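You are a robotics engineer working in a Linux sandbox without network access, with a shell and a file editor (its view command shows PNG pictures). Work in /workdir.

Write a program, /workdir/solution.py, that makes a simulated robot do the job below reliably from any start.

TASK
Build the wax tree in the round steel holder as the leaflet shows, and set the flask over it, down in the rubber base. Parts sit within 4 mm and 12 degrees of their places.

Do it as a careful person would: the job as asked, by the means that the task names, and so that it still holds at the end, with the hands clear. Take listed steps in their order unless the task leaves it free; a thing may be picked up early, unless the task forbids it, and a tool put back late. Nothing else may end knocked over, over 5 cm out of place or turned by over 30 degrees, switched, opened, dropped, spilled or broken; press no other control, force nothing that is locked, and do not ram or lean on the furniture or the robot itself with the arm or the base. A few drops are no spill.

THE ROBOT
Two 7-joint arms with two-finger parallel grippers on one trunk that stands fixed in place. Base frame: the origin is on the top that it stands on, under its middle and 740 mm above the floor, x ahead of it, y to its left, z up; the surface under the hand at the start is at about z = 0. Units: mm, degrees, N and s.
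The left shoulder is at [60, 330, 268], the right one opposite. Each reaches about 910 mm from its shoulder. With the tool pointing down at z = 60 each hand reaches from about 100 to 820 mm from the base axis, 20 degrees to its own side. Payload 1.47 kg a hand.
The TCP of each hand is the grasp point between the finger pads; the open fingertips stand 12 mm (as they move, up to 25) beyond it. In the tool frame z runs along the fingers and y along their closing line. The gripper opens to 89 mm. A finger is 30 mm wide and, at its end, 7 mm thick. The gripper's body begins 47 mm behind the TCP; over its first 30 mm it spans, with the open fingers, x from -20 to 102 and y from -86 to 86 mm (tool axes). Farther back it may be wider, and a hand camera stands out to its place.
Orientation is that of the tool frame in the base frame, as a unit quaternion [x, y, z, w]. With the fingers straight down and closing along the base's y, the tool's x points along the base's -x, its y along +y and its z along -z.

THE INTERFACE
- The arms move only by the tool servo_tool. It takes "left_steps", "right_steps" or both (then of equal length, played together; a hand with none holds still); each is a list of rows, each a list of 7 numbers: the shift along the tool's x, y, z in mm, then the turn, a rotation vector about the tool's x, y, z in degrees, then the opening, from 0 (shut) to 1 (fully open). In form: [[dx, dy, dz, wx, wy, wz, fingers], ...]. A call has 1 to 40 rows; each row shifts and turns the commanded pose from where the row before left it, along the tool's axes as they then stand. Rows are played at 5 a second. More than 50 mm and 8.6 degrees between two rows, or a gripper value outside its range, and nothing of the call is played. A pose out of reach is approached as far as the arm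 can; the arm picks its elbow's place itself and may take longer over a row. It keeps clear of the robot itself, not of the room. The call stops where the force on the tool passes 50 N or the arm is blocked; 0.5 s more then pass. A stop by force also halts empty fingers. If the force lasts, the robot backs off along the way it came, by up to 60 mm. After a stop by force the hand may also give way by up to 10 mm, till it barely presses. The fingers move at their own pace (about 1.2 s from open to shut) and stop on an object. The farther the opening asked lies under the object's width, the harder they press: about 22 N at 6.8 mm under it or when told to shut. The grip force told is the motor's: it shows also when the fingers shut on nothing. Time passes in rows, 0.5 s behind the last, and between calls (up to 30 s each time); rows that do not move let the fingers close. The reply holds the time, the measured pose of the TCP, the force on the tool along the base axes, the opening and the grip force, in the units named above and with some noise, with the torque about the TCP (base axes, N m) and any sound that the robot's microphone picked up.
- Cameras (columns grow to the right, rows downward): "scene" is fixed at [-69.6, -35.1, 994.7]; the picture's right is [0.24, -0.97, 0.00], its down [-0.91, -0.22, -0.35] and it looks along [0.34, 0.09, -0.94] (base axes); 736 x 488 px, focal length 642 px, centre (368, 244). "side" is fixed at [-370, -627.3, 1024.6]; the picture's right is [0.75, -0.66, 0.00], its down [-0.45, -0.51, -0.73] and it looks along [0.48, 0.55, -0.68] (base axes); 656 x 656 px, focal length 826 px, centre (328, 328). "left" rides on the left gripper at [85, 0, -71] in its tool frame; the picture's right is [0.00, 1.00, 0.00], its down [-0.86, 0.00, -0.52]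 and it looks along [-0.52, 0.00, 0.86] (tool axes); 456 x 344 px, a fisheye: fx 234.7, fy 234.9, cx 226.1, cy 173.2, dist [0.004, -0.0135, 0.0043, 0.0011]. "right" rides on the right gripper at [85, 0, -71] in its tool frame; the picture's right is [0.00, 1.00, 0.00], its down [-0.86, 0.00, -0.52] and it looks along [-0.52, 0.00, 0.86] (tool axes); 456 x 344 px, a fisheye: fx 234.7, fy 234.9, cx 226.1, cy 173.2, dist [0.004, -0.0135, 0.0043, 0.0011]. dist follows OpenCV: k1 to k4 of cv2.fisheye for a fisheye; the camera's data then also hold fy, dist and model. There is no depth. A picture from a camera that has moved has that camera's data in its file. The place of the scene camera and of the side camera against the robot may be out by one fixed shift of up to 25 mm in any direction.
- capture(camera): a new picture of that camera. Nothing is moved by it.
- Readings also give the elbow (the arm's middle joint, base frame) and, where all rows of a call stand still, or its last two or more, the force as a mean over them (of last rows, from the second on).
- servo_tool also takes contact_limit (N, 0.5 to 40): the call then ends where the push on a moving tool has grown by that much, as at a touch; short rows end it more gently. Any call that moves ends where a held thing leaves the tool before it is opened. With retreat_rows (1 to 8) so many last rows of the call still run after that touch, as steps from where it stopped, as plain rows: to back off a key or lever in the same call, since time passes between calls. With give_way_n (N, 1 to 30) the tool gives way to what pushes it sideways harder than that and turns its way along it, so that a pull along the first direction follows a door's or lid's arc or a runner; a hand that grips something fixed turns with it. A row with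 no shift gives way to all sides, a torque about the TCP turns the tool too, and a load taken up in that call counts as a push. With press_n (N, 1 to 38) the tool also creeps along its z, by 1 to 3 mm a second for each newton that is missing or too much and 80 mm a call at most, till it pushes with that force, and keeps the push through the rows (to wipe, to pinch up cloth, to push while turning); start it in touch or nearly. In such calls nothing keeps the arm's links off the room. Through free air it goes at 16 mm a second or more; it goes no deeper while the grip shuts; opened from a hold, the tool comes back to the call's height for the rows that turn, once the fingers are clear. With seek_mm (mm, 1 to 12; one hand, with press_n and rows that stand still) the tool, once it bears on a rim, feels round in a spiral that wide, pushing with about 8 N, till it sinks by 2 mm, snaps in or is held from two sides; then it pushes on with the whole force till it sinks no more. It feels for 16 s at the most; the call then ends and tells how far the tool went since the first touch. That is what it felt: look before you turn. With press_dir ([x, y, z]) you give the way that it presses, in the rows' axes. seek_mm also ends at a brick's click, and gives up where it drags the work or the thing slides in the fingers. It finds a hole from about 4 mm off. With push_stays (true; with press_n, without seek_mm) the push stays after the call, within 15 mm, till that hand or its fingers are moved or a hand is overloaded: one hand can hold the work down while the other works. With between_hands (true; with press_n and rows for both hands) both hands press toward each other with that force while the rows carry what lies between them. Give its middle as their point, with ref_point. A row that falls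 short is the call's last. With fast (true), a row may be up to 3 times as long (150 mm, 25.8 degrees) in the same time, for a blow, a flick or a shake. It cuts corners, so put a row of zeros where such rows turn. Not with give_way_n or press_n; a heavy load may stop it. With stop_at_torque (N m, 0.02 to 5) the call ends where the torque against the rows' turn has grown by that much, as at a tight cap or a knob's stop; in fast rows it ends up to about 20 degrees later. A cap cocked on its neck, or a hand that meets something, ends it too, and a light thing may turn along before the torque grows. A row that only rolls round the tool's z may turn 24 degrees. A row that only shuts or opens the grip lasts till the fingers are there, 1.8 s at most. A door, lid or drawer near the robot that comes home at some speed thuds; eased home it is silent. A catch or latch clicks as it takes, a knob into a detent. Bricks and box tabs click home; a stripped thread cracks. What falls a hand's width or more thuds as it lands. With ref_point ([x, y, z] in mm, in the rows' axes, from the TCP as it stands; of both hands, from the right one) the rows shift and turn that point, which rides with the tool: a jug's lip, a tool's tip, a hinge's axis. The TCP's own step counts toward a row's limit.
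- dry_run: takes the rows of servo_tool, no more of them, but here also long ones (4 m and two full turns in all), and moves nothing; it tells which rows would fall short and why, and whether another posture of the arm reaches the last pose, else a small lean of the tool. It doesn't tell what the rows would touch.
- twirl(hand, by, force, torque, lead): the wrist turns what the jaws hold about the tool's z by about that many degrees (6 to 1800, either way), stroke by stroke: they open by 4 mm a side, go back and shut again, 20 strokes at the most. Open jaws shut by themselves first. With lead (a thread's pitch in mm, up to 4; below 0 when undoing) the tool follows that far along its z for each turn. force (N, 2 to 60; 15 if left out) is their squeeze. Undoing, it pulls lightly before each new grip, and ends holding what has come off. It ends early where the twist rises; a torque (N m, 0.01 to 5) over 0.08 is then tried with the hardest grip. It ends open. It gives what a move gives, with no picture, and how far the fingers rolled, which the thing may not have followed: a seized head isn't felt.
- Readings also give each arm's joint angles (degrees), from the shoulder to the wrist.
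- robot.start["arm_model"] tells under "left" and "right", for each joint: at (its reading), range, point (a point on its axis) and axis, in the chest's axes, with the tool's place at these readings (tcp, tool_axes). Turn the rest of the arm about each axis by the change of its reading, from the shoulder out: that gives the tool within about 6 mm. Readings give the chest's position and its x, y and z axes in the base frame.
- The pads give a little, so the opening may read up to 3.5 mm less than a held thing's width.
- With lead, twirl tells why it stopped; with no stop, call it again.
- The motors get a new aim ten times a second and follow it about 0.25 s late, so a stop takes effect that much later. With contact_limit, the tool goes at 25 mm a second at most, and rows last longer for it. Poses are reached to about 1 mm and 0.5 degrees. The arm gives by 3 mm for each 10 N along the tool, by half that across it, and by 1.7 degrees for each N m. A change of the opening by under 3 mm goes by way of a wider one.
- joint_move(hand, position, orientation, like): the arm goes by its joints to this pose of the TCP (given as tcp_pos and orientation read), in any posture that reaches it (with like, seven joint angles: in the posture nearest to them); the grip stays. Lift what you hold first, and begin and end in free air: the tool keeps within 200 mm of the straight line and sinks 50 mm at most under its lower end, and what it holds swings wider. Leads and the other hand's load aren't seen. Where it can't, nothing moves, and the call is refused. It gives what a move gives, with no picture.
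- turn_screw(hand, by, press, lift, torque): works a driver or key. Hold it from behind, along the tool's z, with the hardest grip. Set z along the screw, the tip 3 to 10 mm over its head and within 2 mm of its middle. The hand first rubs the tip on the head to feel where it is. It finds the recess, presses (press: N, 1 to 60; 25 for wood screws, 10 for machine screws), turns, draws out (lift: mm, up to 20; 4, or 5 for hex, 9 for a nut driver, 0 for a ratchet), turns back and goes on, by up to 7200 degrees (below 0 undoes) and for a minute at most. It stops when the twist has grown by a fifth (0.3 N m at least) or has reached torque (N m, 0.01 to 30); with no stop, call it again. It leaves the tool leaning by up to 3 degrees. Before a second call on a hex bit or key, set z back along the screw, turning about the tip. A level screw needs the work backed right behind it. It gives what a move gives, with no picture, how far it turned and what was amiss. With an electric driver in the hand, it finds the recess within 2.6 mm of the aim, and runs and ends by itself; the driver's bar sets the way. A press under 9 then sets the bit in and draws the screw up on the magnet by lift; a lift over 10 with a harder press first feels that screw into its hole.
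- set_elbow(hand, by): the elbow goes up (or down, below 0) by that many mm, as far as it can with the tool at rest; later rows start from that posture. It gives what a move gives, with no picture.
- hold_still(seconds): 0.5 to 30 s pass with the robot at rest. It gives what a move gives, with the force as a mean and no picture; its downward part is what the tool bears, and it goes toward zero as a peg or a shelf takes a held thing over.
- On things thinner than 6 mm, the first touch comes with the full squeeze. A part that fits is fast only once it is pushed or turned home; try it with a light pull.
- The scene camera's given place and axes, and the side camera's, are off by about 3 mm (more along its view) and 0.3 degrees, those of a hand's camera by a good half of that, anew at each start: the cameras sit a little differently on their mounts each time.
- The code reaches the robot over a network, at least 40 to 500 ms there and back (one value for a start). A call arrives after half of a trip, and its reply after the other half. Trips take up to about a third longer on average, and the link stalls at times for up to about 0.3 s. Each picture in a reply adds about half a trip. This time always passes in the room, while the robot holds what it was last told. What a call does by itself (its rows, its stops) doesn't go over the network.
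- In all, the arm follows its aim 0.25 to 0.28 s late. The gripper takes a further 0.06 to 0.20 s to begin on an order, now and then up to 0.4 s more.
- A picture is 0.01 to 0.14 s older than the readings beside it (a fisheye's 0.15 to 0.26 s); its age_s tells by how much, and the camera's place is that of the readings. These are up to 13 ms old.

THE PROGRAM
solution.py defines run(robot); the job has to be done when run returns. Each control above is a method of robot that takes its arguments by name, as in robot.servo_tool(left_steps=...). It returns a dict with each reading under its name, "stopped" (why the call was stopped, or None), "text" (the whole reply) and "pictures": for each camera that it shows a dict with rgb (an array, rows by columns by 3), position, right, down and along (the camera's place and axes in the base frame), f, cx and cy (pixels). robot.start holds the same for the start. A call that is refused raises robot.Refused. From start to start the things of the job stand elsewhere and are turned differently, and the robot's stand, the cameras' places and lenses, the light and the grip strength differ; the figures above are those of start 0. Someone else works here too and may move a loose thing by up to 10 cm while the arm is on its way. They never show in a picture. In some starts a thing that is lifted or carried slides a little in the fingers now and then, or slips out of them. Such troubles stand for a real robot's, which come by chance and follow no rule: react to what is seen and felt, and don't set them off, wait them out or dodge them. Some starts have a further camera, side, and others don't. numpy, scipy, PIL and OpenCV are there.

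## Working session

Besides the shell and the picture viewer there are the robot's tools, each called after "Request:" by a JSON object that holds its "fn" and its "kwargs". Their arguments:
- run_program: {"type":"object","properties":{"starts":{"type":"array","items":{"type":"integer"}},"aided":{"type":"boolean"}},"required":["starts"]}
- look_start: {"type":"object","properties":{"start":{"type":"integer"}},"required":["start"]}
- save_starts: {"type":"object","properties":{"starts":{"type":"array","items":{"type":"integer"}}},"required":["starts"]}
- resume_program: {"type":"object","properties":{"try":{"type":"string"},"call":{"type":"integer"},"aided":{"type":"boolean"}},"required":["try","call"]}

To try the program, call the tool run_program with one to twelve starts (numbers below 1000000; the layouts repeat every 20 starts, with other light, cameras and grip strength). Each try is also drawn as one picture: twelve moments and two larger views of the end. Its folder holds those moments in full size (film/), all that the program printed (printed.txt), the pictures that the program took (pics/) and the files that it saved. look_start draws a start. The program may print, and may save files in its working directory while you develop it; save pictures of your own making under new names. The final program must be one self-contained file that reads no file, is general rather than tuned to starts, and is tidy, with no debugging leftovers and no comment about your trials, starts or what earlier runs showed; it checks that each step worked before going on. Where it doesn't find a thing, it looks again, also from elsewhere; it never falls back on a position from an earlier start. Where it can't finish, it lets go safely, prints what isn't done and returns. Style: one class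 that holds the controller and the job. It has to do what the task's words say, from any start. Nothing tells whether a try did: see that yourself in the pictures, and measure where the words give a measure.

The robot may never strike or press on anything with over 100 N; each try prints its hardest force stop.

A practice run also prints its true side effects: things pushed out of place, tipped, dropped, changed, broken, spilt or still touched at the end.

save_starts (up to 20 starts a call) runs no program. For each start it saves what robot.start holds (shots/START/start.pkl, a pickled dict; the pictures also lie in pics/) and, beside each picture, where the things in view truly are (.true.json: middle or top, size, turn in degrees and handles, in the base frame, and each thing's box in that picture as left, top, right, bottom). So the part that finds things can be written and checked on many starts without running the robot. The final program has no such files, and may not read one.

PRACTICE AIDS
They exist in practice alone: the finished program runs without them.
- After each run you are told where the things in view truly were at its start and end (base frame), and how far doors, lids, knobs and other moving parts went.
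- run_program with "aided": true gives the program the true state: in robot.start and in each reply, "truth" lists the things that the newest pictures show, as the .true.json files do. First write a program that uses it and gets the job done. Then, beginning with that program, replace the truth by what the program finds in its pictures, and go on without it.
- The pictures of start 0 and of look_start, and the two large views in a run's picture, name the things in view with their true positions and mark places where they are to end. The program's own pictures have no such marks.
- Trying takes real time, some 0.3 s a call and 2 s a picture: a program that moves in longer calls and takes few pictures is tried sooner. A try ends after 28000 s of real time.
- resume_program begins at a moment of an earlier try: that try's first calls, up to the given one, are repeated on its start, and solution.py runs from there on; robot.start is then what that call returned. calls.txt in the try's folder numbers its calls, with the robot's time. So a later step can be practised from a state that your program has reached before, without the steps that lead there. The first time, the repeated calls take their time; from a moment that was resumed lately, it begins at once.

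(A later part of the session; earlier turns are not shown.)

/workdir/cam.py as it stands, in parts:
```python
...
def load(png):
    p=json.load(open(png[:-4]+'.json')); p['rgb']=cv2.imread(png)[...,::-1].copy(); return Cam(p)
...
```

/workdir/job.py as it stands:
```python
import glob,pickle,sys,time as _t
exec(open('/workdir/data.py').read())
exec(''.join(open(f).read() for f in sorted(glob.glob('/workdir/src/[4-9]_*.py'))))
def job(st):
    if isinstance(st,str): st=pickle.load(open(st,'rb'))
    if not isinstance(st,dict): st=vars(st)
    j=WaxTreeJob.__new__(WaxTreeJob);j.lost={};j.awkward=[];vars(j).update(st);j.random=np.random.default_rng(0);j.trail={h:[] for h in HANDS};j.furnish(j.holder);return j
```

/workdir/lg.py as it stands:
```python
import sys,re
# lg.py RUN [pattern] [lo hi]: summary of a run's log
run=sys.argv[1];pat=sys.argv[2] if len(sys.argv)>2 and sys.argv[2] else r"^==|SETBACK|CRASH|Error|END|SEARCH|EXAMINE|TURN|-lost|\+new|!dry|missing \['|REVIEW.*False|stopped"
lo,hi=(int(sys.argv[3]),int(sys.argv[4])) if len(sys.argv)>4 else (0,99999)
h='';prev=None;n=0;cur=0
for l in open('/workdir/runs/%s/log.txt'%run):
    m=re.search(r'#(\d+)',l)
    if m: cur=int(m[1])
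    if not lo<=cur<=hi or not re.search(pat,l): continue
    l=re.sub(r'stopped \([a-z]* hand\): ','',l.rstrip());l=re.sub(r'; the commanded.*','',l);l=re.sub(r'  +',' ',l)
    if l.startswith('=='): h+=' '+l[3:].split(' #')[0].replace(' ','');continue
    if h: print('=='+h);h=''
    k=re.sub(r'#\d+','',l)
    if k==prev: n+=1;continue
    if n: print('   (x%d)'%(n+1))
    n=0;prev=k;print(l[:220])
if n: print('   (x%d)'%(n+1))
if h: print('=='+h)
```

Request:
{"fn": "run_program", "kwargs": {"starts": [3,4,5,11,12,13,15,16,17,18,19], "aided": true}}

```text
start 3: the program ran to its end; ended at 1098 s after 759 calls; force stops 0; side effects: none; picture: runs/023_start3/film.png
truly, at the start (base frame, mm): rubber sprue base middle [397.0, -285.0, 10.0], turned -28.0 degrees; short wax trunk middle [126.0, 141.0, 14.0], turned -7.0 degrees; wax runner middle [235.0, -338.0, 9.0], turned -148.0 degrees; green signet pattern middle [139.0, 256.0, 4.0], turned -23.0 degrees; green signet pattern middle [375.0, 281.0, 4.0], turned 124.0 degrees; green signet pattern middle [200.0, 173.0, 4.0], turned -26.0 degrees; green signet pattern middle [241.0, -246.0, 4.0], turned 140.0 degrees; green signet pattern middle [179.0, -52.0, 4.0], turned 11.0 degrees; long wax trunk middle [216.0, 40.0, 23.0], turned 145.0 degrees; wax runner middle [461.0, -147.0, 9.0], turned 99.0 degrees; blue band pattern middle [302.0, 215.0, 25.0], turned 3.0 degrees; blue band pattern middle [304.0, 175.0, 25.0], turned 3.0 degrees; blue band pattern middle [305.0, 135.0, 25.0], turned 3.0 degrees; blue band pattern middle [307.0, 95.0, 25.0], turned 3.0 degrees; blue band pattern middle [309.0, 55.0, 25.0], turned 3.0 degrees; purple heart pattern middle [442.0, -30.0,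 18.0], turned -155.0 degrees
truly, at the end (base frame, mm): rubber sprue base middle [338.0, -70.0, 14.0], turned -31.0 degrees; short wax trunk middle [338.0, -70.0, 26.0], turned -4.0 degrees; wax runner middle [235.0, -338.0, 9.0], turned -148.0 degrees; green signet pattern middle [139.0, 256.0, 4.0], turned -23.0 degrees; green signet pattern middle [375.0, 281.0, 4.0], turned 124.0 degrees; green signet pattern middle [363.0, -86.0, 55.0], turned 144.0 degrees; green signet pattern middle [311.0, -69.0, 55.0], turned -179.0 degrees; green signet pattern middle [360.0, -51.0, 55.0], turned 37.0 degrees; long wax trunk middle [216.0, 40.0, 23.0], turned 145.0 degrees; wax runner middle [341.0, -68.0, 41.0], turned 128.0 degrees; blue band pattern middle [299.0, 213.0, 25.0], turned 4.0 degrees; blue band pattern middle [301.0, 173.0, 25.0], turned 4.0 degrees; blue band pattern middle [304.0, 133.0, 25.0], turned 4.0 degrees; blue band pattern middle [307.0, 93.0, 25.0], turned 4.0 degrees; blue band pattern middle [310.0, 53.0, 25.0], turned 4.0 degrees; purple heart pattern middle [442.0, -30.0, 18.0], turned -155.0 degrees
Stopped: the left arm refused a move. Not done: signet 4, signet 5, long trunk, upper runner, band 1, band 2, band 3, band 4, band 5, heart, flask

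start 4: the program ran to its end; ended at 1708 s after 1035 calls; force stops 0; side effects: none; picture: runs/023_start4/film.png
truly, at the start (base frame, mm): rubber sprue base middle [320.0, -282.0, 10.0], turned 118.0 degrees; short wax trunk middle [365.0, 64.0, 14.0], turned -97.0 degrees; wax runner middle [334.0, -104.0, 9.0], turned -72.0 degrees; green signet pattern middle [214.0, 244.0, 4.0], turned 80.0 degrees; green signet pattern middle [222.0, 339.0, 4.0], turned 65.0 degrees; green signet pattern middle [332.0, 213.0, 4.0], turned 81.0 degrees; green signet pattern middle [89.0, -104.0, 4.0], turned 40.0 degrees; green signet pattern middle [204.0, -117.0, 12.0], turned 112.0 degrees; long wax trunk middle [401.0, -149.0, 23.0], turned 104.0 degrees; wax runner middle [180.0, -255.0, 9.0], turned -50.0 degrees; blue band pattern middle [181.0, 134.0, 25.0], turned -18.0 degrees; blue band pattern middle [168.0, 96.0, 25.0], turned -18.0 degrees; blue band pattern middle [156.0, 58.0, 25.0], turned -18.0 degrees; blue band pattern middle [143.0, 20.0, 25.0], turned -18.0 degrees; blue band pattern middle [130.0, -18.0, 25.0], turned -18.0 degrees; purple heart pattern middle [362.0, 19.0, 18.0], turned -155.0 degrees
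truly, at the end (base frame, mm): rubber sprue base middle [238.0, -71.0, 14.0], turned 114.0 degrees; short wax trunk middle [238.0, -71.0, 26.0], turned -92.0 degrees; wax runner middle [240.0, -72.0, 41.0], turned 55.0 degrees; green signet pattern middle [210.0, -70.0, 55.0], turned 180.0 degrees; green signet pattern middle [229.0, -100.0, 55.0], turned -107.0 degrees; green signet pattern middle [228.0, -41.0, 55.0], turned 108.0 degrees; green signet pattern middle [260.0, -52.0, 55.0], turned 40.0 degrees; green signet pattern middle [260.0, -86.0, 55.0], turned -38.0 degrees; long wax trunk middle [238.0, -71.0, 65.0], turned 91.0 degrees; wax runner middle [240.0, -69.0, 89.0], turned 127.0 degrees; blue band pattern middle [229.0, -99.0, 102.0], turned 73.0 degrees; blue band pattern middle [228.0, -44.0, 102.0], turned -71.0 degrees; blue band pattern middle [261.0, -88.0, 102.0], turned 145.0 degrees; blue band pattern middle [209.0, -71.0, 102.0], turned -1.0 degrees; blue band pattern middle [261.0, -54.0, 102.0], turned -142.0 degrees; purple heart pattern middle [238.0, -71.0, 108.0], turned -89.0 degrees

start 5: the program ran to its end; ended at 2043 s after 1131 calls; force stops 0; side effects: none; picture: runs/023_start5/film.png
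truly, at the start (base frame, mm): rubber sprue base middle [313.0, -269.0, 10.0], turned 144.0 degrees; short wax trunk middle [6.0, 199.0, 14.0], turned 180.0 degrees; wax runner middle [87.0, -91.0, 9.0], turned -90.0 degrees; green signet pattern middle [328.0, 239.0, 4.0], turned -34.0 degrees; green signet pattern middle [73.0, 14.0, 4.0], turned 174.0 degrees; green signet pattern middle [394.0, -100.0, 4.0], turned -108.0 degrees; green signet pattern middle [236.0, -41.0, 8.0], turned -31.0 degrees; green signet pattern middle [304.0, -59.0, 11.0], turned 89.0 degrees; long wax trunk middle [87.0, -184.0, 23.0], turned -125.0 degrees; wax runner middle [171.0, -192.0, 9.0], turned 41.0 degrees; blue band pattern middle [218.0, 227.0, 25.0], turned -2.0 degrees; blue band pattern middle [217.0, 187.0, 25.0], turned -2.0 degrees; blue band pattern middle [216.0, 147.0, 25.0], turned -2.0 degrees; blue band pattern middle [215.0, 107.0, 25.0], turned -2.0 degrees; blue band pattern middle [214.0, 67.0, 25.0], turned -2.0 degrees; purple heart pattern middle [356.0, -150.0, 18.0], turned 131.0 degrees
truly, at the end (base frame, mm): rubber sprue base middle [238.0, -70.0, 14.0], turned 138.0 degrees; short wax trunk middle [238.0, -70.0, 26.0], turned 174.0 degrees; wax runner middle [235.0, -70.0, 89.0], turned -90.0 degrees; green signet pattern middle [210.0, -70.0, 55.0], turned -180.0 degrees; green signet pattern middle [230.0, -96.0, 55.0], turned -107.0 degrees; green signet pattern middle [263.0, -87.0, 55.0], turned -40.0 degrees; green signet pattern middle [263.0, -55.0, 55.0], turned 35.0 degrees; green signet pattern middle [230.0, -43.0, 55.0], turned -77.0 degrees; long wax trunk middle [238.0, -70.0, 65.0], turned -105.0 degrees; wax runner middle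 [237.0, -67.0, 41.0], turned -164.0 degrees; blue band pattern middle [230.0, -98.0, 102.0], turned 72.0 degrees; blue band pattern middle [231.0, -43.0, 102.0], turned -72.0 degrees; blue band pattern middle [263.0, -86.0, 102.0], turned 143.0 degrees; blue band pattern middle [209.0, -72.0, 102.0], turned -180.0 degrees; blue band pattern middle [263.0, -53.0, 102.0], turned -142.0 degrees; purple heart pattern middle [238.0, -70.0, 108.0], turned -90.0 degrees

start 11: the program ran to its end; ended at 1370 s after 895 calls; force stops 0; side effects: none; picture: runs/023_start11/film.png
truly, at the start (base frame, mm): rubber sprue base middle [349.0, -175.0, 10.0], turned -90.0 degrees; short wax trunk middle [289.0, 12.0, 18.0], turned -175.0 degrees; wax runner middle [49.0, -218.0, 9.0], turned 175.0 degrees; green signet pattern middle [291.0, 108.0, 4.0], turned -168.0 degrees; green signet pattern middle [97.0, -35.0, 4.0], turned 58.0 degrees; green signet pattern middle [94.0, 52.0, 4.0], turned -83.0 degrees; green signet pattern middle [281.0, -45.0, 8.0], turned -171.0 degrees; green signet pattern middle [136.0, -159.0, 4.0], turned 110.0 degrees; long wax trunk middle [316.0, 264.0, 23.0], turned 92.0 degrees; wax runner middle [404.0, -56.0, 9.0], turned 33.0 degrees; blue band pattern middle [252.0, 265.0, 25.0], turned 0.0 degrees; blue band pattern middle [252.0, 225.0, 25.0], turned 0.0 degrees; blue band pattern middle [252.0, 185.0, 25.0], turned 0.0 degrees; blue band pattern middle [252.0, 145.0, 25.0], turned 0.0 degrees; blue band pattern middle [252.0, 105.0, 25.0], turned 0.0 degrees; purple heart pattern middle [53.0, 232.0, 18.0], turned 153.0 degrees
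truly, at the end (base frame, mm): rubber sprue base middle [288.0, -20.0, 14.0], turned -91.0 degrees; short wax trunk middle [288.0, -20.0, 26.0], turned -171.0 degrees; wax runner middle [291.0, -22.0, 89.0], turned 54.0 degrees; green signet pattern middle [280.0, -47.0, 55.0], turned -108.0 degrees; green signet pattern middle [258.0, -18.0, 55.0], turned 179.0 degrees; green signet pattern middle [280.0, 9.0, 55.0], turned 106.0 degrees; green signet pattern middle [314.0, -4.0, 55.0], turned -143.0 degrees; green signet pattern middle [311.0, -36.0, 55.0], turned -39.0 degrees; long wax trunk middle [288.0, -20.0, 65.0], turned 88.0 degrees; wax runner middle [287.0, -23.0, 41.0], turned -20.0 degrees; blue band pattern middle [281.0, -47.0, 102.0], turned -108.0 degrees; blue band pattern middle [279.0, 6.0, 102.0], turned -72.0 degrees; blue band pattern middle [312.0, -36.0, 102.0], turned -36.0 degrees; blue band pattern middle [258.0, -20.0, 102.0], turned 179.0 degrees; blue band pattern middle [311.0, -2.0, 102.0], turned 36.0 degrees; purple heart pattern middle [288.0, -21.0, 108.0], turned 90.0 degrees

start 12: the program ran to its end; ended at 1018 s after 457 calls; force stops 0; side effects: none; picture: runs/023_start12/film.png
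truly, at the start (base frame, mm): rubber sprue base middle [438.0, -201.0, 10.0], turned -84.0 degrees; short wax trunk middle [472.0, 149.0, 14.0], turned 174.0 degrees; wax runner middle [264.0, -112.0, 9.0], turned 174.0 degrees; green signet pattern middle [432.0, 319.0, 4.0], turned 81.0 degrees; green signet pattern middle [371.0, 89.0, 11.0], turned 138.0 degrees; green signet pattern middle [465.0, 193.0, 4.0], turned 73.0 degrees; green signet pattern middle [120.0, 16.0, 4.0], turned 174.0 degrees; green signet pattern middle [416.0, -110.0, 4.0], turned -130.0 degrees; long wax trunk middle [446.0, 7.0, 23.0], turned 140.0 degrees; wax runner middle [135.0, -187.0, 9.0], turned -57.0 degrees; blue band pattern middle [302.0, 254.0, 25.0], turned -37.0 degrees; blue band pattern middle [278.0, 222.0, 25.0], turned -37.0 degrees; blue band pattern middle [254.0, 190.0, 25.0], turned -37.0 degrees; blue band pattern middle [230.0, 158.0, 25.0], turned -37.0 degrees; blue band pattern middle [206.0, 126.0, 25.0], turned -37.0 degrees; purple heart pattern middle [363.0, 321.0, 18.0], turned -107.0 degrees
truly, at the end (base frame, mm): rubber sprue base middle [336.0, 30.0, 14.0], turned -81.0 degrees; short wax trunk middle [429.0, 171.0, 6.0], turned 21.0 degrees; wax runner middle [264.0, -112.0, 9.0], turned 174.0 degrees; green signet pattern middle [432.0, 319.0, 4.0], turned 81.0 degrees; green signet pattern middle [201.0, -22.0, 4.0], turned 148.0 degrees; green signet pattern middle [465.0, 193.0, 4.0], turned 73.0 degrees; green signet pattern middle [120.0, 16.0, 4.0], turned 174.0 degrees; green signet pattern middle [416.0, -110.0, 4.0], turned -130.0 degrees; long wax trunk middle [446.0, 7.0, 23.0], turned 140.0 degrees; wax runner middle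 [135.0, -187.0, 9.0], turned -57.0 degrees; blue band pattern middle [302.0, 254.0, 25.0], turned -37.0 degrees; blue band pattern middle [278.0, 222.0, 25.0], turned -37.0 degrees; blue band pattern middle [254.0, 190.0, 25.0], turned -37.0 degrees; blue band pattern middle [230.0, 158.0, 25.0], turned -37.0 degrees; blue band pattern middle [206.0, 126.0, 25.0], turned -37.0 degrees; purple heart pattern middle [363.0, 321.0, 18.0], turned -107.0 degrees
Stopped: there is no way to grip the short trunk. Not done: short trunk, lower runner, signet 1, signet 2, signet 3, signet 4, signet 5, long trunk, upper runner, band 1, band 2, band 3, band 4, band 5, heart, flask

start 13: the program ran to its end; ended at 1148 s after 506 calls; force stops 0; side effects: none; picture: runs/023_start13/film.png
truly, at the start (base frame, mm): rubber sprue base middle [368.0, -240.0, 10.0], turned -69.0 degrees; short wax trunk middle [401.0, 207.0, 14.0], turned -92.0 degrees; wax runner middle [118.0, 20.0, 9.0], turned 117.0 degrees; green signet pattern middle [193.0, 53.0, 4.0], turned 142.0 degrees; green signet pattern middle [291.0, 24.0, 8.0], turned 63.0 degrees; green signet pattern middle [227.0, -115.0, 4.0], turned -20.0 degrees; green signet pattern middle [340.0, 30.0, 8.0], turned 40.0 degrees; green signet pattern middle [171.0, -146.0, 4.0], turned -70.0 degrees; long wax trunk middle [78.0, 241.0, 23.0], turned 56.0 degrees; wax runner middle [229.0, -224.0, 9.0], turned 19.0 degrees; blue band pattern middle [246.0, 299.0, 25.0], turned 0.0 degrees; blue band pattern middle [245.0, 259.0, 25.0], turned 0.0 degrees; blue band pattern middle [245.0, 219.0, 25.0], turned 0.0 degrees; blue band pattern middle [245.0, 179.0, 25.0], turned 0.0 degrees; blue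 band pattern middle [245.0, 139.0, 25.0], turned 0.0 degrees; purple heart pattern middle [442.0, 102.0, 18.0], turned 133.0 degrees
truly, at the end (base frame, mm): rubber sprue base middle [287.0, -19.0, 14.0], turned -68.0 degrees; short wax trunk middle [288.0, -19.0, 26.0], turned -97.0 degrees; wax runner middle [287.0, -22.0, 41.0], turned -19.0 degrees; green signet pattern middle [311.0, -3.0, 55.0], turned 38.0 degrees; green signet pattern middle [312.0, -37.0, 55.0], turned -36.0 degrees; green signet pattern middle [227.0, -115.0, 4.0], turned -20.0 degrees; green signet pattern middle [260.0, -21.0, 55.0], turned 180.0 degrees; green signet pattern middle [171.0, -146.0, 4.0], turned -70.0 degrees; long wax trunk middle [78.0, 241.0, 23.0], turned 56.0 degrees; wax runner middle [229.0, -224.0, 9.0], turned 19.0 degrees; blue band pattern middle [245.0, 298.0, 25.0], turned 0.0 degrees; blue band pattern middle [245.0, 258.0, 25.0], turned 0.0 degrees; blue band pattern middle [245.0, 218.0, 25.0], turned 0.0 degrees; blue band pattern middle [245.0, 178.0, 25.0], turned 0.0 degrees; blue band pattern middle [245.0, 138.0, 25.0], turned 0.0 degrees; purple heart pattern middle [442.0, 102.0, 18.0], turned 133.0 degrees
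Stopped: the right arm refused a move. Not done: signet 4, signet 5, long trunk, upper runner, band 1, band 2, band 3, band 4, band 5, heart, flask

start 15: the program ran to its end; ended at 1292 s after 870 calls; force stops 1, the hardest at 50 N; side effects: none; picture: runs/023_start15/film.png
truly, at the start (base frame, mm): rubber sprue base middle [362.0, -267.0, 10.0], turned 59.0 degrees; short wax trunk middle [261.0, -171.0, 14.0], turned -90.0 degrees; wax runner middle [195.0, -220.0, 9.0], turned 172.0 degrees; green signet pattern middle [421.0, 230.0, 4.0], turned 160.0 degrees; green signet pattern middle [426.0, 179.0, 4.0], turned -24.0 degrees; green signet pattern middle [134.0, -95.0, 4.0], turned 116.0 degrees; green signet pattern middle [343.0, -136.0, 4.0], turned 134.0 degrees; green signet pattern middle [424.0, -37.0, 4.0], turned -91.0 degrees; long wax trunk middle [331.0, 261.0, 23.0], turned 136.0 degrees; wax runner middle [128.0, 6.0, 9.0], turned -7.0 degrees; blue band pattern middle [193.0, 261.0, 25.0], turned 10.0 degrees; blue band pattern middle [200.0, 222.0, 25.0], turned 10.0 degrees; blue band pattern middle [207.0, 183.0, 25.0], turned 10.0 degrees; blue band pattern middle [215.0, 143.0, 25.0], turned 10.0 degrees; blue band pattern middle [222.0, 104.0, 25.0], turned 10.0 degrees; purple heart pattern middle [255.0, 334.0, 18.0], turned 28.0 degrees
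truly, at the end (base frame, mm): rubber sprue base middle [288.0, -21.0, 14.0], turned 58.0 degrees; short wax trunk middle [288.0, -21.0, 26.0], turned -33.0 degrees; wax runner middle [287.0, -23.0, 89.0], turned -17.0 degrees; green signet pattern middle [278.0, 5.0, 55.0], turned 108.0 degrees; green signet pattern middle [313.0, -38.0, 55.0], turned -35.0 degrees; green signet pattern middle [259.0, -20.0, 55.0], turned 178.0 degrees; green signet pattern middle [313.0, -5.0, 55.0], turned 36.0 degrees; green signet pattern middle [279.0, -47.0, 55.0], turned -108.0 degrees; long wax trunk middle [288.0, -20.0, 65.0], turned 124.0 degrees; wax runner middle [285.0, -21.0, 41.0], turned -90.0 degrees; blue band pattern middle [279.0, -48.0, 102.0], turned 72.0 degrees; blue band pattern middle [279.0, 8.0, 102.0], turned -73.0 degrees; blue band pattern middle [311.0, -36.0, 102.0], turned 145.0 degrees; blue band pattern middle [261.0, -21.0, 102.0], turned 1.0 degrees; blue band pattern middle [311.0, -2.0, 102.0], turned 37.0 degrees; purple heart pattern middle [288.0, -21.0, 108.0], turned 90.0 degrees

start 16: the program ran to its end; ended at 2216 s after 1410 calls; force stops 0; side effects: none; picture: runs/023_start16/film.png
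truly, at the start (base frame, mm): rubber sprue base middle [382.0, -247.0, 10.0], turned -75.0 degrees; short wax trunk middle [179.0, -31.0, 14.0], turned -105.0 degrees; wax runner middle [242.0, -243.0, 9.0], turned 142.0 degrees; green signet pattern middle [293.0, 15.0, 6.0], turned -162.0 degrees; green signet pattern middle [296.0, 359.0, 4.0], turned -130.0 degrees; green signet pattern middle [174.0, 276.0, 4.0], turned 158.0 degrees; green signet pattern middle [154.0, 195.0, 4.0], turned -134.0 degrees; green signet pattern middle [478.0, 242.0, 4.0], turned 45.0 degrees; long wax trunk middle [259.0, 292.0, 23.0], turned 118.0 degrees; wax runner middle [103.0, -158.0, 9.0], turned 85.0 degrees; blue band pattern middle [252.0, 215.0, 25.0], turned 0.0 degrees; blue band pattern middle [252.0, 175.0, 25.0], turned 0.0 degrees; blue band pattern middle [252.0, 135.0, 25.0], turned 0.0 degrees; blue band pattern middle [252.0, 95.0, 25.0], turned 0.0 degrees; blue band pattern middle [252.0, 55.0, 25.0], turned 0.0 degrees; purple heart pattern middle [408.0, 85.0, 18.0], turned 71.0 degrees
truly, at the end (base frame, mm): rubber sprue base middle [287.0, -71.0, 14.0], turned -75.0 degrees; short wax trunk middle [287.0, -71.0, 26.0], turned 83.0 degrees; wax runner middle [284.0, -71.0, 41.0], turned -90.0 degrees; green signet pattern middle [311.0, -56.0, 55.0], turned 31.0 degrees; green signet pattern middle [258.0, -73.0, 55.0], turned 177.0 degrees; green signet pattern middle [276.0, -44.0, 55.0], turned 100.0 degrees; green signet pattern middle [309.0, -89.0, 55.0], turned 147.0 degrees; green signet pattern middle [276.0, -100.0, 55.0], turned -102.0 degrees; long wax trunk middle [287.0, -71.0, 65.0], turned 104.0 degrees; wax runner middle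 [286.0, -74.0, 89.0], turned -17.0 degrees; blue band pattern middle [277.0, -44.0, 102.0], turned 109.0 degrees; blue band pattern middle [311.0, -87.0, 102.0], turned -34.0 degrees; blue band pattern middle [259.0, -74.0, 102.0], turned -179.0 degrees; blue band pattern middle [309.0, -53.0, 102.0], turned 37.0 degrees; blue band pattern middle [279.0, -98.0, 102.0], turned 72.0 degrees; purple heart pattern middle [287.0, -72.0, 108.0], turned 90.0 degrees

start 17: the program ran to its end; ended at 1199 s after 749 calls; force stops 0; side effects: none; picture: runs/023_start17/film.png
truly, at the start (base frame, mm): rubber sprue base middle [495.0, -221.0, 10.0], turned 83.0 degrees; short wax trunk middle [172.0, 170.0, 14.0], turned 97.0 degrees; wax runner middle [288.0, -231.0, 9.0], turned -70.0 degrees; green signet pattern middle [481.0, 155.0, 4.0], turned -55.0 degrees; green signet pattern middle [189.0, 104.0, 4.0], turned -16.0 degrees; green signet pattern middle [166.0, 304.0, 4.0], turned 26.0 degrees; green signet pattern middle [312.0, -17.0, 13.0], turned -5.0 degrees; green signet pattern middle [200.0, -176.0, 4.0], turned -136.0 degrees; long wax trunk middle [249.0, 6.0, 23.0], turned -71.0 degrees; wax runner middle [180.0, -34.0, 9.0], turned 157.0 degrees; blue band pattern middle [312.0, 231.0, 25.0], turned 2.0 degrees; blue band pattern middle [313.0, 191.0, 25.0], turned 2.0 degrees; blue band pattern middle [315.0, 151.0, 25.0], turned 2.0 degrees; blue band pattern middle [316.0, 111.0, 25.0], turned 2.0 degrees; blue band pattern middle [318.0, 71.0, 25.0], turned 2.0 degrees; purple heart pattern middle [290.0, 329.0, 18.0], turned -155.0 degrees
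truly, at the end (base frame, mm): rubber sprue base middle [337.0, -70.0, 14.0], turned 85.0 degrees; short wax trunk middle [338.0, -70.0, 26.0], turned 96.0 degrees; wax runner middle [288.0, -231.0, 9.0], turned -70.0 degrees; green signet pattern middle [361.0, -84.0, 55.0], turned -37.0 degrees; green signet pattern middle [308.0, -67.0, 55.0], turned -180.0 degrees; green signet pattern middle [166.0, 304.0, 4.0], turned 26.0 degrees; green signet pattern middle [362.0, -50.0, 55.0], turned -143.0 degrees; green signet pattern middle [329.0, -41.0, 55.0], turned 108.0 degrees; long wax trunk middle [249.0, 6.0, 23.0], turned -71.0 degrees; wax runner middle [340.0, -68.0, 41.0], turned 126.0 degrees; blue band pattern middle [312.0, 230.0, 25.0], turned 2.0 degrees; blue band pattern middle [313.0, 190.0, 25.0], turned 2.0 degrees; blue band pattern middle [315.0, 150.0, 25.0], turned 2.0 degrees; blue band pattern middle [316.0, 110.0, 25.0], turned 2.0 degrees; blue band pattern middle [318.0, 70.0, 25.0], turned 2.0 degrees; purple heart pattern middle [290.0, 329.0, 18.0], turned -155.0 degrees
Stopped: the right arm refused a move. Not done: signet 5, long trunk, upper runner, band 1, band 2, band 3, band 4, band 5, heart, flask

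start 18: the program ran to its end; ended at 1360 s after 690 calls; force stops 1, the hardest at 50 N; side effects: none; picture: runs/023_start18/film.png
truly, at the start (base frame, mm): rubber sprue base middle [438.0, -216.0, 10.0], turned -167.0 degrees; short wax trunk middle [559.0, 229.0, 14.0], turned -166.0 degrees; wax runner middle [307.0, -275.0, 9.0], turned -3.0 degrees; green signet pattern middle [398.0, 4.0, 4.0], turned 99.0 degrees; green signet pattern middle [107.0, 87.0, 13.0], turned -97.0 degrees; green signet pattern middle [462.0, -49.0, 4.0], turned 107.0 degrees; green signet pattern middle [294.0, -46.0, 11.0], turned 30.0 degrees; green signet pattern middle [300.0, 77.0, 4.0], turned -151.0 degrees; long wax trunk middle [250.0, -99.0, 23.0], turned -141.0 degrees; wax runner middle [217.0, -166.0, 9.0], turned 62.0 degrees; blue band pattern middle [193.0, 164.0, 25.0], turned -12.0 degrees; blue band pattern middle [184.0, 124.0, 25.0], turned -12.0 degrees; blue band pattern middle [176.0, 85.0, 25.0], turned -12.0 degrees; blue band pattern middle [167.0, 46.0, 25.0], turned -12.0 degrees; blue band pattern middle [159.0, 7.0, 25.0], turned -12.0 degrees; purple heart pattern middle [282.0, 326.0, 18.0], turned -95.0 degrees
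truly, at the end (base frame, mm): rubber sprue base middle [337.0, -70.0, 14.0], turned -166.0 degrees; short wax trunk middle [337.0, -72.0, 25.0], turned -174.0 degrees; wax runner middle [307.0, -275.0, 9.0], turned -3.0 degrees; green signet pattern middle [301.0, 113.0, 4.0], turned 92.0 degrees; green signet pattern middle [107.0, 86.0, 13.0], turned -96.0 degrees; green signet pattern middle [462.0, -49.0, 4.0], turned 107.0 degrees; green signet pattern middle [361.0, -50.0, 13.0], turned -81.0 degrees; green signet pattern middle [470.0, 63.0, 4.0], turned 155.0 degrees; long wax trunk middle [250.0, -99.0, 23.0], turned -141.0 degrees; wax runner middle [324.0, -61.0, 32.0], turned -143.0 degrees; blue band pattern middle [194.0, 162.0, 25.0], turned -4.0 degrees; blue band pattern middle [184.0, 124.0, 25.0], turned -12.0 degrees; blue band pattern middle [175.0, 84.0, 25.0], turned -12.0 degrees; blue band pattern middle [167.0, 45.0, 25.0], turned -12.0 degrees; blue band pattern middle [159.0, 6.0, 25.0], turned -12.0 degrees; purple heart pattern middle [282.0, 326.0, 18.0], turned -95.0 degrees
Stopped: there is no place for the signet. Not done: signet 1, signet 2, signet 3, signet 4, signet 5, long trunk, upper runner, band 1, band 2, band 3, band 4, band 5, heart, flask

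start 19: the program ran to its end; ended at 1273 s after 365 calls; force stops 0; side effects: none; picture: runs/023_start19/film.png
truly, at the start (base frame, mm): rubber sprue base middle [261.0, -179.0, 10.0], turned -81.0 degrees; short wax trunk middle [92.0, -101.0, 14.0], turned -112.0 degrees; wax runner middle [377.0, 126.0, 9.0], turned -178.0 degrees; green signet pattern middle [80.0, 72.0, 4.0], turned -146.0 degrees; green signet pattern middle [108.0, 243.0, 4.0], turned -177.0 degrees; green signet pattern middle [309.0, 38.0, 9.0], turned -81.0 degrees; green signet pattern middle [323.0, -75.0, 4.0], turned -81.0 degrees; green signet pattern middle [231.0, 366.0, 4.0], turned -143.0 degrees; long wax trunk middle [250.0, 68.0, 27.0], turned -166.0 degrees; wax runner middle [170.0, -53.0, 9.0], turned 65.0 degrees; blue band pattern middle [225.0, 328.0, 25.0], turned -2.0 degrees; blue band pattern middle [223.0, 288.0, 25.0], turned -2.0 degrees; blue band pattern middle [222.0, 248.0, 25.0], turned -2.0 degrees; blue band pattern middle [220.0, 208.0, 25.0], turned -2.0 degrees; blue band pattern middle [219.0, 168.0, 25.0], turned -2.0 degrees; purple heart pattern middle [381.0, 65.0, 18.0], turned -88.0 degrees
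truly, at the end (base frame, mm): rubber sprue base middle [238.0, 30.0, 14.0], turned -81.0 degrees; short wax trunk middle [238.0, 30.0, 26.0], turned -109.0 degrees; wax runner middle [377.0, 126.0, 9.0], turned -178.0 degrees; green signet pattern middle [80.0, 72.0, 4.0], turned -146.0 degrees; green signet pattern middle [108.0, 243.0, 4.0], turned -177.0 degrees; green signet pattern middle [260.0, 46.0, 55.0], turned -142.0 degrees; green signet pattern middle [261.0, -151.0, 4.0], turned -81.0 degrees; green signet pattern middle [209.0, 29.0, 55.0], turned 0.0 degrees; long wax trunk middle [355.0, -1.0, 23.0], turned -173.0 degrees; wax runner middle [237.0, 32.0, 41.0], turned -160.0 degrees; blue band pattern middle [224.0, 328.0, 25.0], turned -3.0 degrees; blue band pattern middle [223.0, 288.0, 25.0], turned -3.0 degrees; blue band pattern middle [221.0, 248.0, 25.0], turned -3.0 degrees; blue band pattern middle [219.0, 208.0, 25.0], turned -3.0 degrees; blue band pattern middle [217.0, 168.0, 25.0], turned -3.0 degrees; purple heart pattern middle [381.0, 65.0, 18.0], turned -88.0 degrees
Stopped: there is no free way for the left arm. Not done: signet 3, signet 4, signet 5, long trunk, upper runner, band 1, band 2, band 3, band 4, band 5, heart, flask
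```

```bash
cd /workdir; for s in 3 13 17 19; do echo "--- $s"; python lg.py 023_start$s | cut -c1-180 | head -40; done
```

```text
--- 3
== rubberbase shorttrunk lowerrunner signet1
SETBACK #209 signet 1 the signet was not gripped
== signet2 signet3
SETBACK #373 signet 3 the signet did not go in
 #375 557s joint l [372.4 101.6 267.4] F [-0.4 -0.8 1. ] w 22.8 [ 25 -38 16 153 -7 38 76] !DEV like [ 0 -12 2 100 33 100 -15] the arm was blocked (forearm on something outside)
SETBACK #375 signet 3 the left arm was stopped on its way
SETBACK #422 signet 3 the signet did not go in
 #424 619s joint l [357. 91.5 241.3] F [-0.8 -0.6 -0.5] w 22.8 [ 30 -36 16 156 -14 35 84] !DEV like [ 0 -12 2 100 33 100 -15] the arm was blocked (forearm on something outside)
SETBACK #424 signet 3 the left arm was stopped on its way
SETBACK #471 signet 3 the signet did not go in
 #473 689s joint l [312.7 105.8 192.8] F [-0.3 0.1 0.2] w 22.8 [ 50 -29 10 155 -36 53 127] !DEV like [ 0 -12 2 100 33 100 -15] the arm was blocked (forearm on something outside)
SETBACK #473 signet 3 the left arm was stopped on its way
== signet4
SETBACK #559 signet 4 the left arm refused a move
   (x32)
END 1098s #667 cpu 152
--- 13
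== rubberbase
EXAMINE #78 signet[344.7 24.5 8.4] y39 t87 s0.94L
 +new #88 signet[344.9 24.7 7.5] y39 t87 s0.89L
EXAMINE #88 signet[296.9 21.2 7.8] y62 t85 s0.96L
 +new #97 signet[296.6 21.4 8.2] y63 t85 s0.96
== shorttrunk lowerrunner signet1 signet2 signet3 signet4
SETBACK #432 signet 4 the right arm refused a move
   (x32)
END 1148s #466 cpu 332
--- 17
== rubberbase
EXAMINE #83 signet[311.4 -23.9 11.5] y-6 t96 s0.93L
 +new #92 signet[311. -23.6 11. ] y-4 t95 s0.94L
== shorttrunk lowerrunner signet1 signet2 signet3 signet4
SETBACK #388 signet 4 the left arm refused a move
SETBACK #393 signet 4 the right arm refused a move
== signet5
SETBACK #464 signet 5 the left arm refused a move
SETBACK #470 signet 5 the right arm refused a move
SETBACK #477 signet 5 the left arm refused a move
   (x2)
SETBACK #484 signet 5 the right arm refused a move
SETBACK #490 signet 5 the left arm refused a move
SETBACK #495 signet 5 the right arm refused a move
SETBACK #502 signet 5 the left arm refused a move
SETBACK #508 signet 5 the right arm refused a move
SETBACK #514 signet 5 the left arm refused a move
SETBACK #520 signet 5 the right arm refused a move
SETBACK #529 signet 5 the left arm refused a move
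   (x2)
SETBACK #538 signet 5 the right arm refused a move
SETBACK #544 signet 5 the left arm refused a move
SETBACK #549 signet 5 the right arm refused a move
SETBACK #558 signet 5 the left arm refused a move
   (x2)
SETBACK #568 signet 5 the right arm refused a move
   (x2)
SETBACK #580 signet 5 the left arm refused a move
   (x2)
SETBACK #588 signet 5 the right arm refused a move
SETBACK #595 signet 5 the left arm refused a move
SETBACK #600 signet 5 the right arm refused a move
SETBACK #606 signet 5 the left arm refused a move
   (x2)
SETBACK #615 signet 5 the right arm refused a move
SETBACK #622 signet 5 the left arm refused a move
SETBACK #627 signet 5 the right arm refused a move
SETBACK #633 signet 5 the left arm refused a move
SETBACK #637 signet 5 the right arm refused a move
END 1199s #640 cpu 257
--- 19
== rubberbase
EXAMINE #77 signet[302. 37.4 11.4] y-81 t68 s0.97L
 +new #88 signet[302.5 37.3 11.1] y-81 t71 s0.96L
== shorttrunk lowerrunner signet1 signet2
SETBACK #254 signet 2 the signet was not gripped
 -lost #261 signet[315.9 -76.3 4.2] y-82 t85 s0.60
SETBACK #261 signet 2 the signet has moved
== signet3
SETBACK #332 signet 3 there is no free way for the left arm
   (x32)
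END 1273s #365 cpu 776
```

```bash
cd /workdir && grep -h REFUSED runs/023_*/log.txt | sed 's/[0-9.]\+/N/g' | sort | uniq -c | sort -rn | head; for s in 3 4 5 11 12 13 15 16 17 18 19; do echo $s $(grep -c REFUSED runs/023_start$s/log.txt) $(grep CALIB runs/023_start$s/log.txt | cut -c1-12) $(grep END runs/023_start$s/log.txt); done
```

```text
    261    !REFUSED joint_move it found no way there; nothing moved
3 92 CALIB True [ END 1098s #667 cpu 152
4 2 CALIB True [ END 1708s #1033 cpu 377
5 3 CALIB True [ END 2043s #1128 cpu 397
11 5 CALIB True [ END 1370s #890 cpu 218
12 0 CALIB True [ END 1018s #457 cpu 361
13 40 CALIB True [ END 1148s #466 cpu 332
15 1 CALIB True [ END 1292s #869 cpu 169
16 4 CALIB True [ END 2216s #1406 cpu 454
17 109 CALIB True [ END 1199s #640 cpu 257
18 5 CALIB True [ END 1360s #685 cpu 321
19 0 CALIB True [ END 1273s #365 cpu 776
```

```bash
cd /workdir && python lg.py 023_start3 . 545 562 | cut -c1-170 | head -30; echo; python lg.py 023_start13 . 418 434 | cut -c1-170 | head -30; echo; python lg.py 023_start17 . 380 394 | cut -c1-170 | head -50; echo;  python lg.py 023_start19 . 322 334 | cut -c1-170 | head -20
```

```text
 #545 808s servo r [361.1 -87.1 100.4] F [ 0.7 -0.1 -0.3] w 10.8 L4
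 #546 809s servo r [361.4 -86.2 101.3] F [ 0.5 -0.2 -0.4] w 10.8 L
 #547 810s servo r [362.6 -86.7 101.4] F [0.1 0.3 0.5] w 10.8 L
 #548 811s servo r [362.8 -85.5 101.4] F [0.1 0.5 0.7] w 10.8 L
 #549 813s servo r [362.2 -85.2 95.4] F [-0.1 -0.6 0.1] w 10.8 L
 #551 capture right
 LEAN #551 1.5
 #552 816s servo r [361.9 -86.2 92. ] F [ 0.9 -0.3 -1. ] w 10.8 L
 LETGO foot [362.7 -86.7 35.2] off [ 0.5 -0.2 0.1]
 #553 817s servo r [362. -86.1 92.2] F [-0.4 0.5 -0.7] w 15.2 L
 #554 819s servo r [360.7 -87.1 148.5] F [ 0.6 -0.2 -0.5] w 15.2 L
 #555 820s servo r [360.7 -87. 148.4] F [ 0.5 -0.4 0.6] w 50.5 L
 #557 capture right
 REFIT #557 lower runner [ 0.3 -0.1] yaw 36.0 -> 37.3 agree 0.58
 CONFIRM #557 signet 3 ['0.87']
== signet4
PICK #557 left signet[137.3 249.5 4.2] y-24 t85 s0.98 tilt 40 cost 117 hold 30 rack
 #558 828s joint l [161.5 198.6 113.9] F [ 0. 0.4 -0.2] w 50.0 [ 38 -8 2 151 8 82 -11]
 !REFUSED joint_move it found no way there; nothing moved
 #559 829s joint l [130.7 227.7 98.9] F [-0.2 1. 1.1] w 50.0 [ 56 -19 8 162 -3 77 -17]
 !REFUSED joint_move it found no way there; nothing moved
   (x2)
SETBACK #559 signet 4 the left arm refused a move
PICK #560 left signet[137.3 249.5 4.2] y-24 t85 s0.98 tilt 40 cost 177 hold 30 rack
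 #561 835s joint l [424.5 176.5 439.9] F [0.7 0.5 0.6] w 50.0 [ 2 -12 0 100 33 100 -15]
 !REFUSED joint_move it found no way there; nothing moved
 #562 839s joint l [205.7 87.6 231.5] F [-0.1 0.3 0.2] w 50.0 [ 26 -24 21 136 17 85 65]
 !REFUSED joint_move it found no way there; nothing moved

 #419 830s servo r [310. -37.5 100.4] F [ 0.3 -0.4 0.4] w 10.6 L4
 #420 833s servo r [309.8 -37.5 94.1] F [-0.5 0.3 0.5] w 10.6 L
 #422 capture right
 LEAN #422 1.5
 #423 837s servo r [309.2 -36. 91.2] F [-0.5 -0.9 -0.1] w 10.6 L
 LETGO foot [310.3 -37. 35.3] off [-0.2 0.8 0.2]
 #424 838s servo r [309.3 -36.1 91.3] F [ 0.2 -0.5 -0.7] w 15.2 L
 #425 841s servo r [309.7 -35.7 147. ] F [ 0. -0.1 1.6] w 15.2 L
 #426 842s servo r [309.7 -35.6 146.8] F [-1.2 -0.1 -0.4] w 50.5 L
 #428 capture right
 REFIT #428 lower runner [ 0.8 -0.1] yaw -108.0 -> -109.1 agree 0.59
 CONFIRM #428 signet 3 ['0.91']
== signet4
PICK #428 right signet[ 224.5 -120.8 4.2] y-19 t85 s0.94 tilt 40 cost 124 hold 30 rack
 !REFUSED joint_move it found no way there; nothing moved
 #429 855s joint r [272.1 2.2 171. ] F [-0.2 -0.1 0. ] w 50.5 [ 62 -23 -11 159 63 24 -120]
 !REFUSED joint_move it found no way there; nothing moved
 #430 857s joint r [271.2 -49.5 144.3] F [-0.9 0.2 0.4] w 50.5 [ 66 -30 -14 169 97 13 -134]
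 !REFUSED joint_move it found no way there; nothing moved
 #431 859s joint r [255.7 -86.2 117.2] F [-0.4 0.4 0.4] w 50.5 [ 69 -34 -17 173 112 6 -140]
 !REFUSED joint_move it found no way there; nothing moved
 #432 861s joint r [ 241.5 -105.8 101.1] F [-0.5 0.7 0. ] w 50.5 [ 73 -36 -21 175 122 2 -147]
 !REFUSED joint_move it found no way there; nothing moved
SETBACK #432 signet 4 the right arm refused a move
PICK #433 right signet[ 224.5 -120.8 4.2] y-19 t85 s0.94 tilt 40 cost 220 hold 30 rack
 !REFUSED joint_move it found no way there; nothing moved
SETBACK #433 signet 4 the right arm refused a move
PICK #434 right signet[ 224.5 -120.8 4.2] y-19 t85 s0.94 tilt 40 cost 350 hold 30 rack
 !REFUSED joint_move it found no way there; nothing moved
SETBACK #434 signet 4 the right arm refused a move

 #380 574s servo r [360.8 -87.2 92.5] F [ 0. -0.6 1. ] w 10.4 L
 LETGO foot [361.1 -87. 35.5] off [0.5 0.6 0.4]
 #381 575s servo r [360.7 -87.3 92.4] F [ 1.2 -0.3 -0.4] w 15.1 L
 #382 577s servo r [360.5 -85.8 148.2] F [-0.6 0.2 0.6] w 15.1 L
 #383 578s servo r [360.5 -85.8 148. ] F [-0.3 0. -0.5] w 50.3 L
 #385 capture right
 REFIT #385 lower runner [0. 0.4] yaw -36.0 -> -36.5 agree 0.62
 CONFIRM #385 signet 3 ['0.85']
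== signet4
PICK #385 left signet[168.7 296.1 4.2] y27 t85 s0.98 tilt 40 cost 114 hold 30 rack
 !REFUSED joint_move it found no way there; nothing moved
 #386 589s joint l [301. 179.7 224.4] F [-0.2 0.1 0.1] w 50.0 [ 19 -17 4 134 11 86 -14]
 !REFUSED joint_move it found no way there; nothing moved
 #387 590s joint l [229.6 223.3 144.2] F [-0.5 0.5 -0.4] w 50.0 [ 28 -20 6 150 0 80 -14]
 !REFUSED joint_move it found no way there; nothing moved
 #388 592s joint l [198. 254.8 111.4] F [-0.2 0.1 0. ] w 50.0 [ 32 -21 6 159 -5 76 -14]
 !REFUSED joint_move it found no way there; nothing moved
SETBACK #388 signet 4 the left arm refused a move
PICK #389 right signet[168.7 296.1 4.2] y27 t85 s0.98 tilt 50 cost 154 hold 40 rack
 #390 604s joint l [425. 177. 440.9] F [-0.4 0.3 0.1] w 50.0 [ 1 -12 1 100 33 100 -15]
 #391 610s joint r [420. 35. 348.9] F [ 0.3 -0.7 0. ] w 50.3 [ 41 -6 10 110 -16 62 99]
 #392 614s joint r [258.8 217.9 92.7] F [-0.3 -0.2 -0.5] w 50.3 [ 16 34 51 120 6 19 -64]
 #393 615s joint r [173.3 287.2 128.3] F [-0.5 -0.6 -0.6] w 50.3 [ 16 48 63 121 3 2 -63]
 !REFUSED joint_move it found no way there; nothing moved
SETBACK #393 signet 4 the right arm refused a move
PICK #394 right signet[ 195. -169.3 4.2] y-136 t85 s0.94 tilt 40 cost 158 hold 30 rack

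 #322 510s servo l [205.9 30.1 104.1] F [0. 0.5 0.4] w 10.7 L
 #323 511s servo l [206.2 28.6 104.3] F [ 0.3 0.2 -0.4] w 10.7 L
 #324 513s servo l [205.8 29. 98.1] F [ 0.3 0.4 -0.4] w 10.7 L
 #326 capture left
 LEAN #326 1.0
 #327 516s servo l [206.9 29.7 95.6] F [-0.5 -0.8 0.2] w 10.7 L
 LETGO foot [209. 29.9 35.7] off [-0.1 0.6 0.6]
 #328 517s servo l [206.9 29.7 95.6] F [-0.2 0. -0.3] w 15.6 L
 #329 519s servo l [205.6 28.8 149.9] F [-0.3 -0.6 0. ] w 15.6 L
 #330 521s servo l [205.6 28.9 150.1] F [-0.3 0.3 0. ] w 49.5 L
 #332 capture left
 REFIT #332 lower runner [-0.2 -0. ] yaw -180.0 -> -178.4 agree 0.73
 CONFIRM #332 signet 2 ['0.92']
== signet3
PICK #332 left signet[75.3 76.3 4.2] y-144 t85 s0.95 tilt 50 cost 209 hold 40 rack
SETBACK #332 signet 3 there is no free way for the left arm
PICK #333 left signet[75.3 76.3 4.2] y-144 t85 s0.95 tilt 50 cost 339 hold 40 rack
SETBACK #333 signet 3 there is no free way for the left arm
PICK #334 left signet[75.3 76.3 4.2] y-144 t85 s0.95 tilt 50 cost 469 hold 40 rack
SETBACK #334 signet 3 there is no free way for the left arm
```

```bash
cd /workdir && ls runs/023_start17 | grep -v "^cap\|^state"; sed -n 384,396p runs/023_start17/calls.txt | cut -c1-330; cat t38.py; cat t40.py | head -60
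```

```text
calls.txt
film
film.png
log.txt
pics
printed.txt
solution.py
384 579.3 s hold_still
385 579.4 s capture
386 589.2 s joint_move
387 590.4 s joint_move
388 591.5 s joint_move
389 592.7 s hold_still
390 604.0 s joint_move
391 609.9 s joint_move
392 613.9 s joint_move
393 615.1 s joint_move
394 616.2 s hold_still
395 628.6 s joint_move
396 630.0 s joint_move
exec(open('/workdir/job.py').read())
for run,n in (('019_start3',385),('019_start11',784),('019_start5',171),('019_start5',210),('019_start4',262)):
    j=job('runs/%s/state%04d.pkl'%(run,n));j.failed=[]
    seat=[s for s in SEATS if s.name not in j.tree][0]
    for k in range(3):
        t=_t.time()
        if j.load['left']:
            h='left';load=j.load[h]
            for goals in j.goal_sets(load,seat):
                b=j.best_goal(h,load.hold,load.T,goals,{})
                if b: break
            c,g,w=b;d=''
        else:
            m=j.choose(j.loose(seat.kind),seat)
            if not m: print(run,'NONE');break
            h,w,c=m.hand,m.way,m.cost;d=(m.hold.cost,m.goal.depth,middle_of(m.thing).round())
        j.readings[OTHER[h]+'_joint angles']=PARKED
        t1=_t.time();r=j.route(h,w.above)
        print(run,h,round(c),d,w.above.round(),np.round(next(j.spare_room(h,np.array([w.above])))),r and len(r),'%.1f %.1f'%(t1-t,_t.time()-t1))
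        if r: break
        j.failed.append((h,forward(h,w.at)[0][0]))
exec(open('/workdir/job.py').read())
D=pickle.load(open('v/D.pkl','rb'));B=np.array([60,330,0.])
for hi in (0,1):
  rows=[]
  for h,T,op in D:
    p=T[:3,3]-B;u=p*[1,1,0]/norm(p[:2]);lean=-T[:3,2]@u
    if lean>0.35 and (p[2]>50)==hi: rows.append((heading(p),norm(p[:2]),lean,abs(T[:3,1]@u),op))
  rows=np.array(rows);A=np.c_[np.ones(len(rows)),np.cos(np.radians(rows[:,0])),np.sin(np.radians(rows[:,0])),rows[:,2],rows[:,3],rows[:,3]*rows[:,4]/50,rows[:,4]/50]
  ok=rows[:,1]<135
  c=np.linalg.lstsq(A[ok],rows[ok,1],rcond=None)[0];print(len(rows),c,np.std((A@c-rows[:,1])[ok]))
  for r in rows[np.argsort(rows[:,0])][::3]: print(r)
```

```bash
cd /workdir && cat ex31.py | head -60; grep -h '!dry' runs/02[0-3]*/log.txt | sed 's/[0-9.]\+/N/g' | sort | uniq -c | sort -rn | head -20 | cut -c1-420
```

```text
def _work(j):
    rng=np.random.default_rng(2);R=[];B=np.array([60,330,0.])
    for h,N in (('left',420),('right',120)):
      j.park(OTHER[h]);j.set_jaws(h,20)
      T0=pose(tool_axes(120,25),[210,180,130]);j.travel(h,j.postures(h,T0)[0][0]);S=j.tool(h)
      for n in range(N):
        phi=rng.uniform(-105 if h=='left' else -75,0);tilt=rng.choice([0,22,35,45,55])*rng.choice([1,1,1,-1]);yaw=phi+180*(tilt>0)+rng.uniform(-70,70)
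        if tilt==0: yaw=rng.uniform(0,360)
        op=rng.choice([12,30,50]);j.jaws[h]=op
        A=pose(tool_axes(yaw,tilt),B+rz(phi)@[185,0,30 if n%2 else 85])
        spin=turn_vector(S[:3,:3].T@A[:3,:3]);shift=A[:3,3]-S[:3,3]
        rows=[[*(S[:3,:3].T@shift).tolist(),*spin.tolist(),op/89]]
        rows+=j.rows(h,A,shifted(A,rz(phi)@[-140,0,0]),4.01)
        d=j.robot._r.dry_run(**{h+'_steps':rows})['text']
        R.append((A,phi,tilt,op,d,h))
    pickle.dump(R,open('R.pkl','wb'))
WaxTreeJob.work=_work
```

```bash
cd /workdir && cat > t43.py <<'EOF'
import pickle,glob,re,collections
for f in glob.glob('runs/02[012]*/R.pkl'):
    R=pickle.load(open(f,'rb'));print(f,len(R))
    c=collections.Counter();ex={}
    for r in R:
        for d in r:
            if isinstance(d,str) and len(d)>20:
                k=re.sub(r'-?[0-9.]+','N',d);k=re.sub(r'(N, )+','',k)[:600];c[k]+=1;ex[k]=d
    for k,n in c.most_common(7): print(n,ex[k][:700].replace('\n',' | '))
EOF
python t43.py
```

```text
runs/020_start0/R.pkl 166
7 right hand would fall short: row 2, 3, 4 (row 2: the arm would meet the robot's body; short by 8.0 mm and 0.0 degrees; no clear posture reaches the last pose from here)
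7 right hand would fall short: row 2 (row 2: the arm would meet the robot's body; short by 4.0 mm and 0.0 degrees; no clear posture reaches the last pose from here; it does with the tool turned by [-2.0, 10.0, 11.0] degrees about the base axes)
4 left hand would fall short: row 1, 2 (row 1: the arm would meet the robot's body; short by 6.0 mm and 0.0 degrees; no clear posture reaches the last pose from here)
3 every row is in reach
1 left hand would fall short: row 2 (row 2: the arm would meet the robot's body; short by 6.0 mm and 0.0 degrees; no clear posture reaches the last pose from here; it does with the tool turned by [22.0, 8.0, -19.0] degrees about the base axes)
runs/021_start0/R.pkl 220
180 left hand would fall short: row 25, 26, 27, 28, 29, 30, 31, 32, 33, 34, 35, 36 (row 25: the arm would meet the robot's body; short by 4.0 mm and 0.0 degrees; no clear posture reaches the last pose from here)
40 left hand would fall short: row 1, 2, 3, 4, 5, 6, 7, 8, 9, 10, 11, 12, 13, 26, 27, 28, 29, 30, 31, 32, 33, 34, 35, 36 (row 1: joint 4 at its end (1 is at the shoulder); short by 137.0 mm and 47.0 degrees; no clear posture reaches the last pose from here)
runs/022_start0/R.pkl 540
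366 left hand would fall short: row 22, 23, 24, 25, 26, 27, 28, 29, 30, 31, 32, 33, 34, 35, 36 (row 22: the arm would meet the robot's body; short by 6.0 mm and 0.0 degrees; no clear posture reaches the last pose from here)
83 right hand would fall short: row 21, 22, 23, 24, 25, 26, 27, 28, 29, 30, 31, 32, 33, 34, 35, 36 (row 21: the arm would meet the robot's body; short by 5.0 mm and 0.0 degrees; no clear posture reaches the last pose from here)
54 left hand would fall short: row 11, 12, 13, 14, 15, 16, 17, 18, 19, 20, 21, 22, 23, 24, 25, 26, 27, 28, 29, 30, 31, 32, 33, 34, 35, 36 (row 11: joint 2, 4 at its end (1 is at the shoulder); short by 5.0 mm and 0.0 degrees; no clear posture reaches the last pose from here)
16 right hand would fall short: row 12, 13, 14, 15, 16, 17, 18, 19, 20, 21, 22, 23, 24, 25, 26, 27, 28, 29, 30, 31, 32, 33, 34, 35, 36 (row 12: the arm would meet the other arm; short by 5.0 mm and 0.0 degrees; no clear posture reaches the last pose from here)
16 right hand would fall short: row 1, 2, 3, 4, 5, 6, 7, 8, 9, 10, 11, 12, 13, 14, 15, 16, 17, 18, 19, 20, 21, 22, 23, 24, 25, 26, 27, 28, 29, 30, 31, 32, 33, 34, 35, 36 (row 1: joint 7 at its end (1 is at the shoulder); short by 45.0 mm and 52.0 degrees; no clear posture reaches the last pose from here)
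5 right hand would fall short: row 1, 2, 3, 4, 5, 6, 7, 8, 9, 10, 11, 12, 13, 14, 15, 16, 17, 18, 19, 20, 21, 22, 23, 24, 25, 26, 27, 28, 29, 30, 31, 32, 33, 34, 35, 36 (row 1: the arm is stretched; short by 33.0 mm and 18.0 degrees; no clear posture reaches the last pose from here)
```

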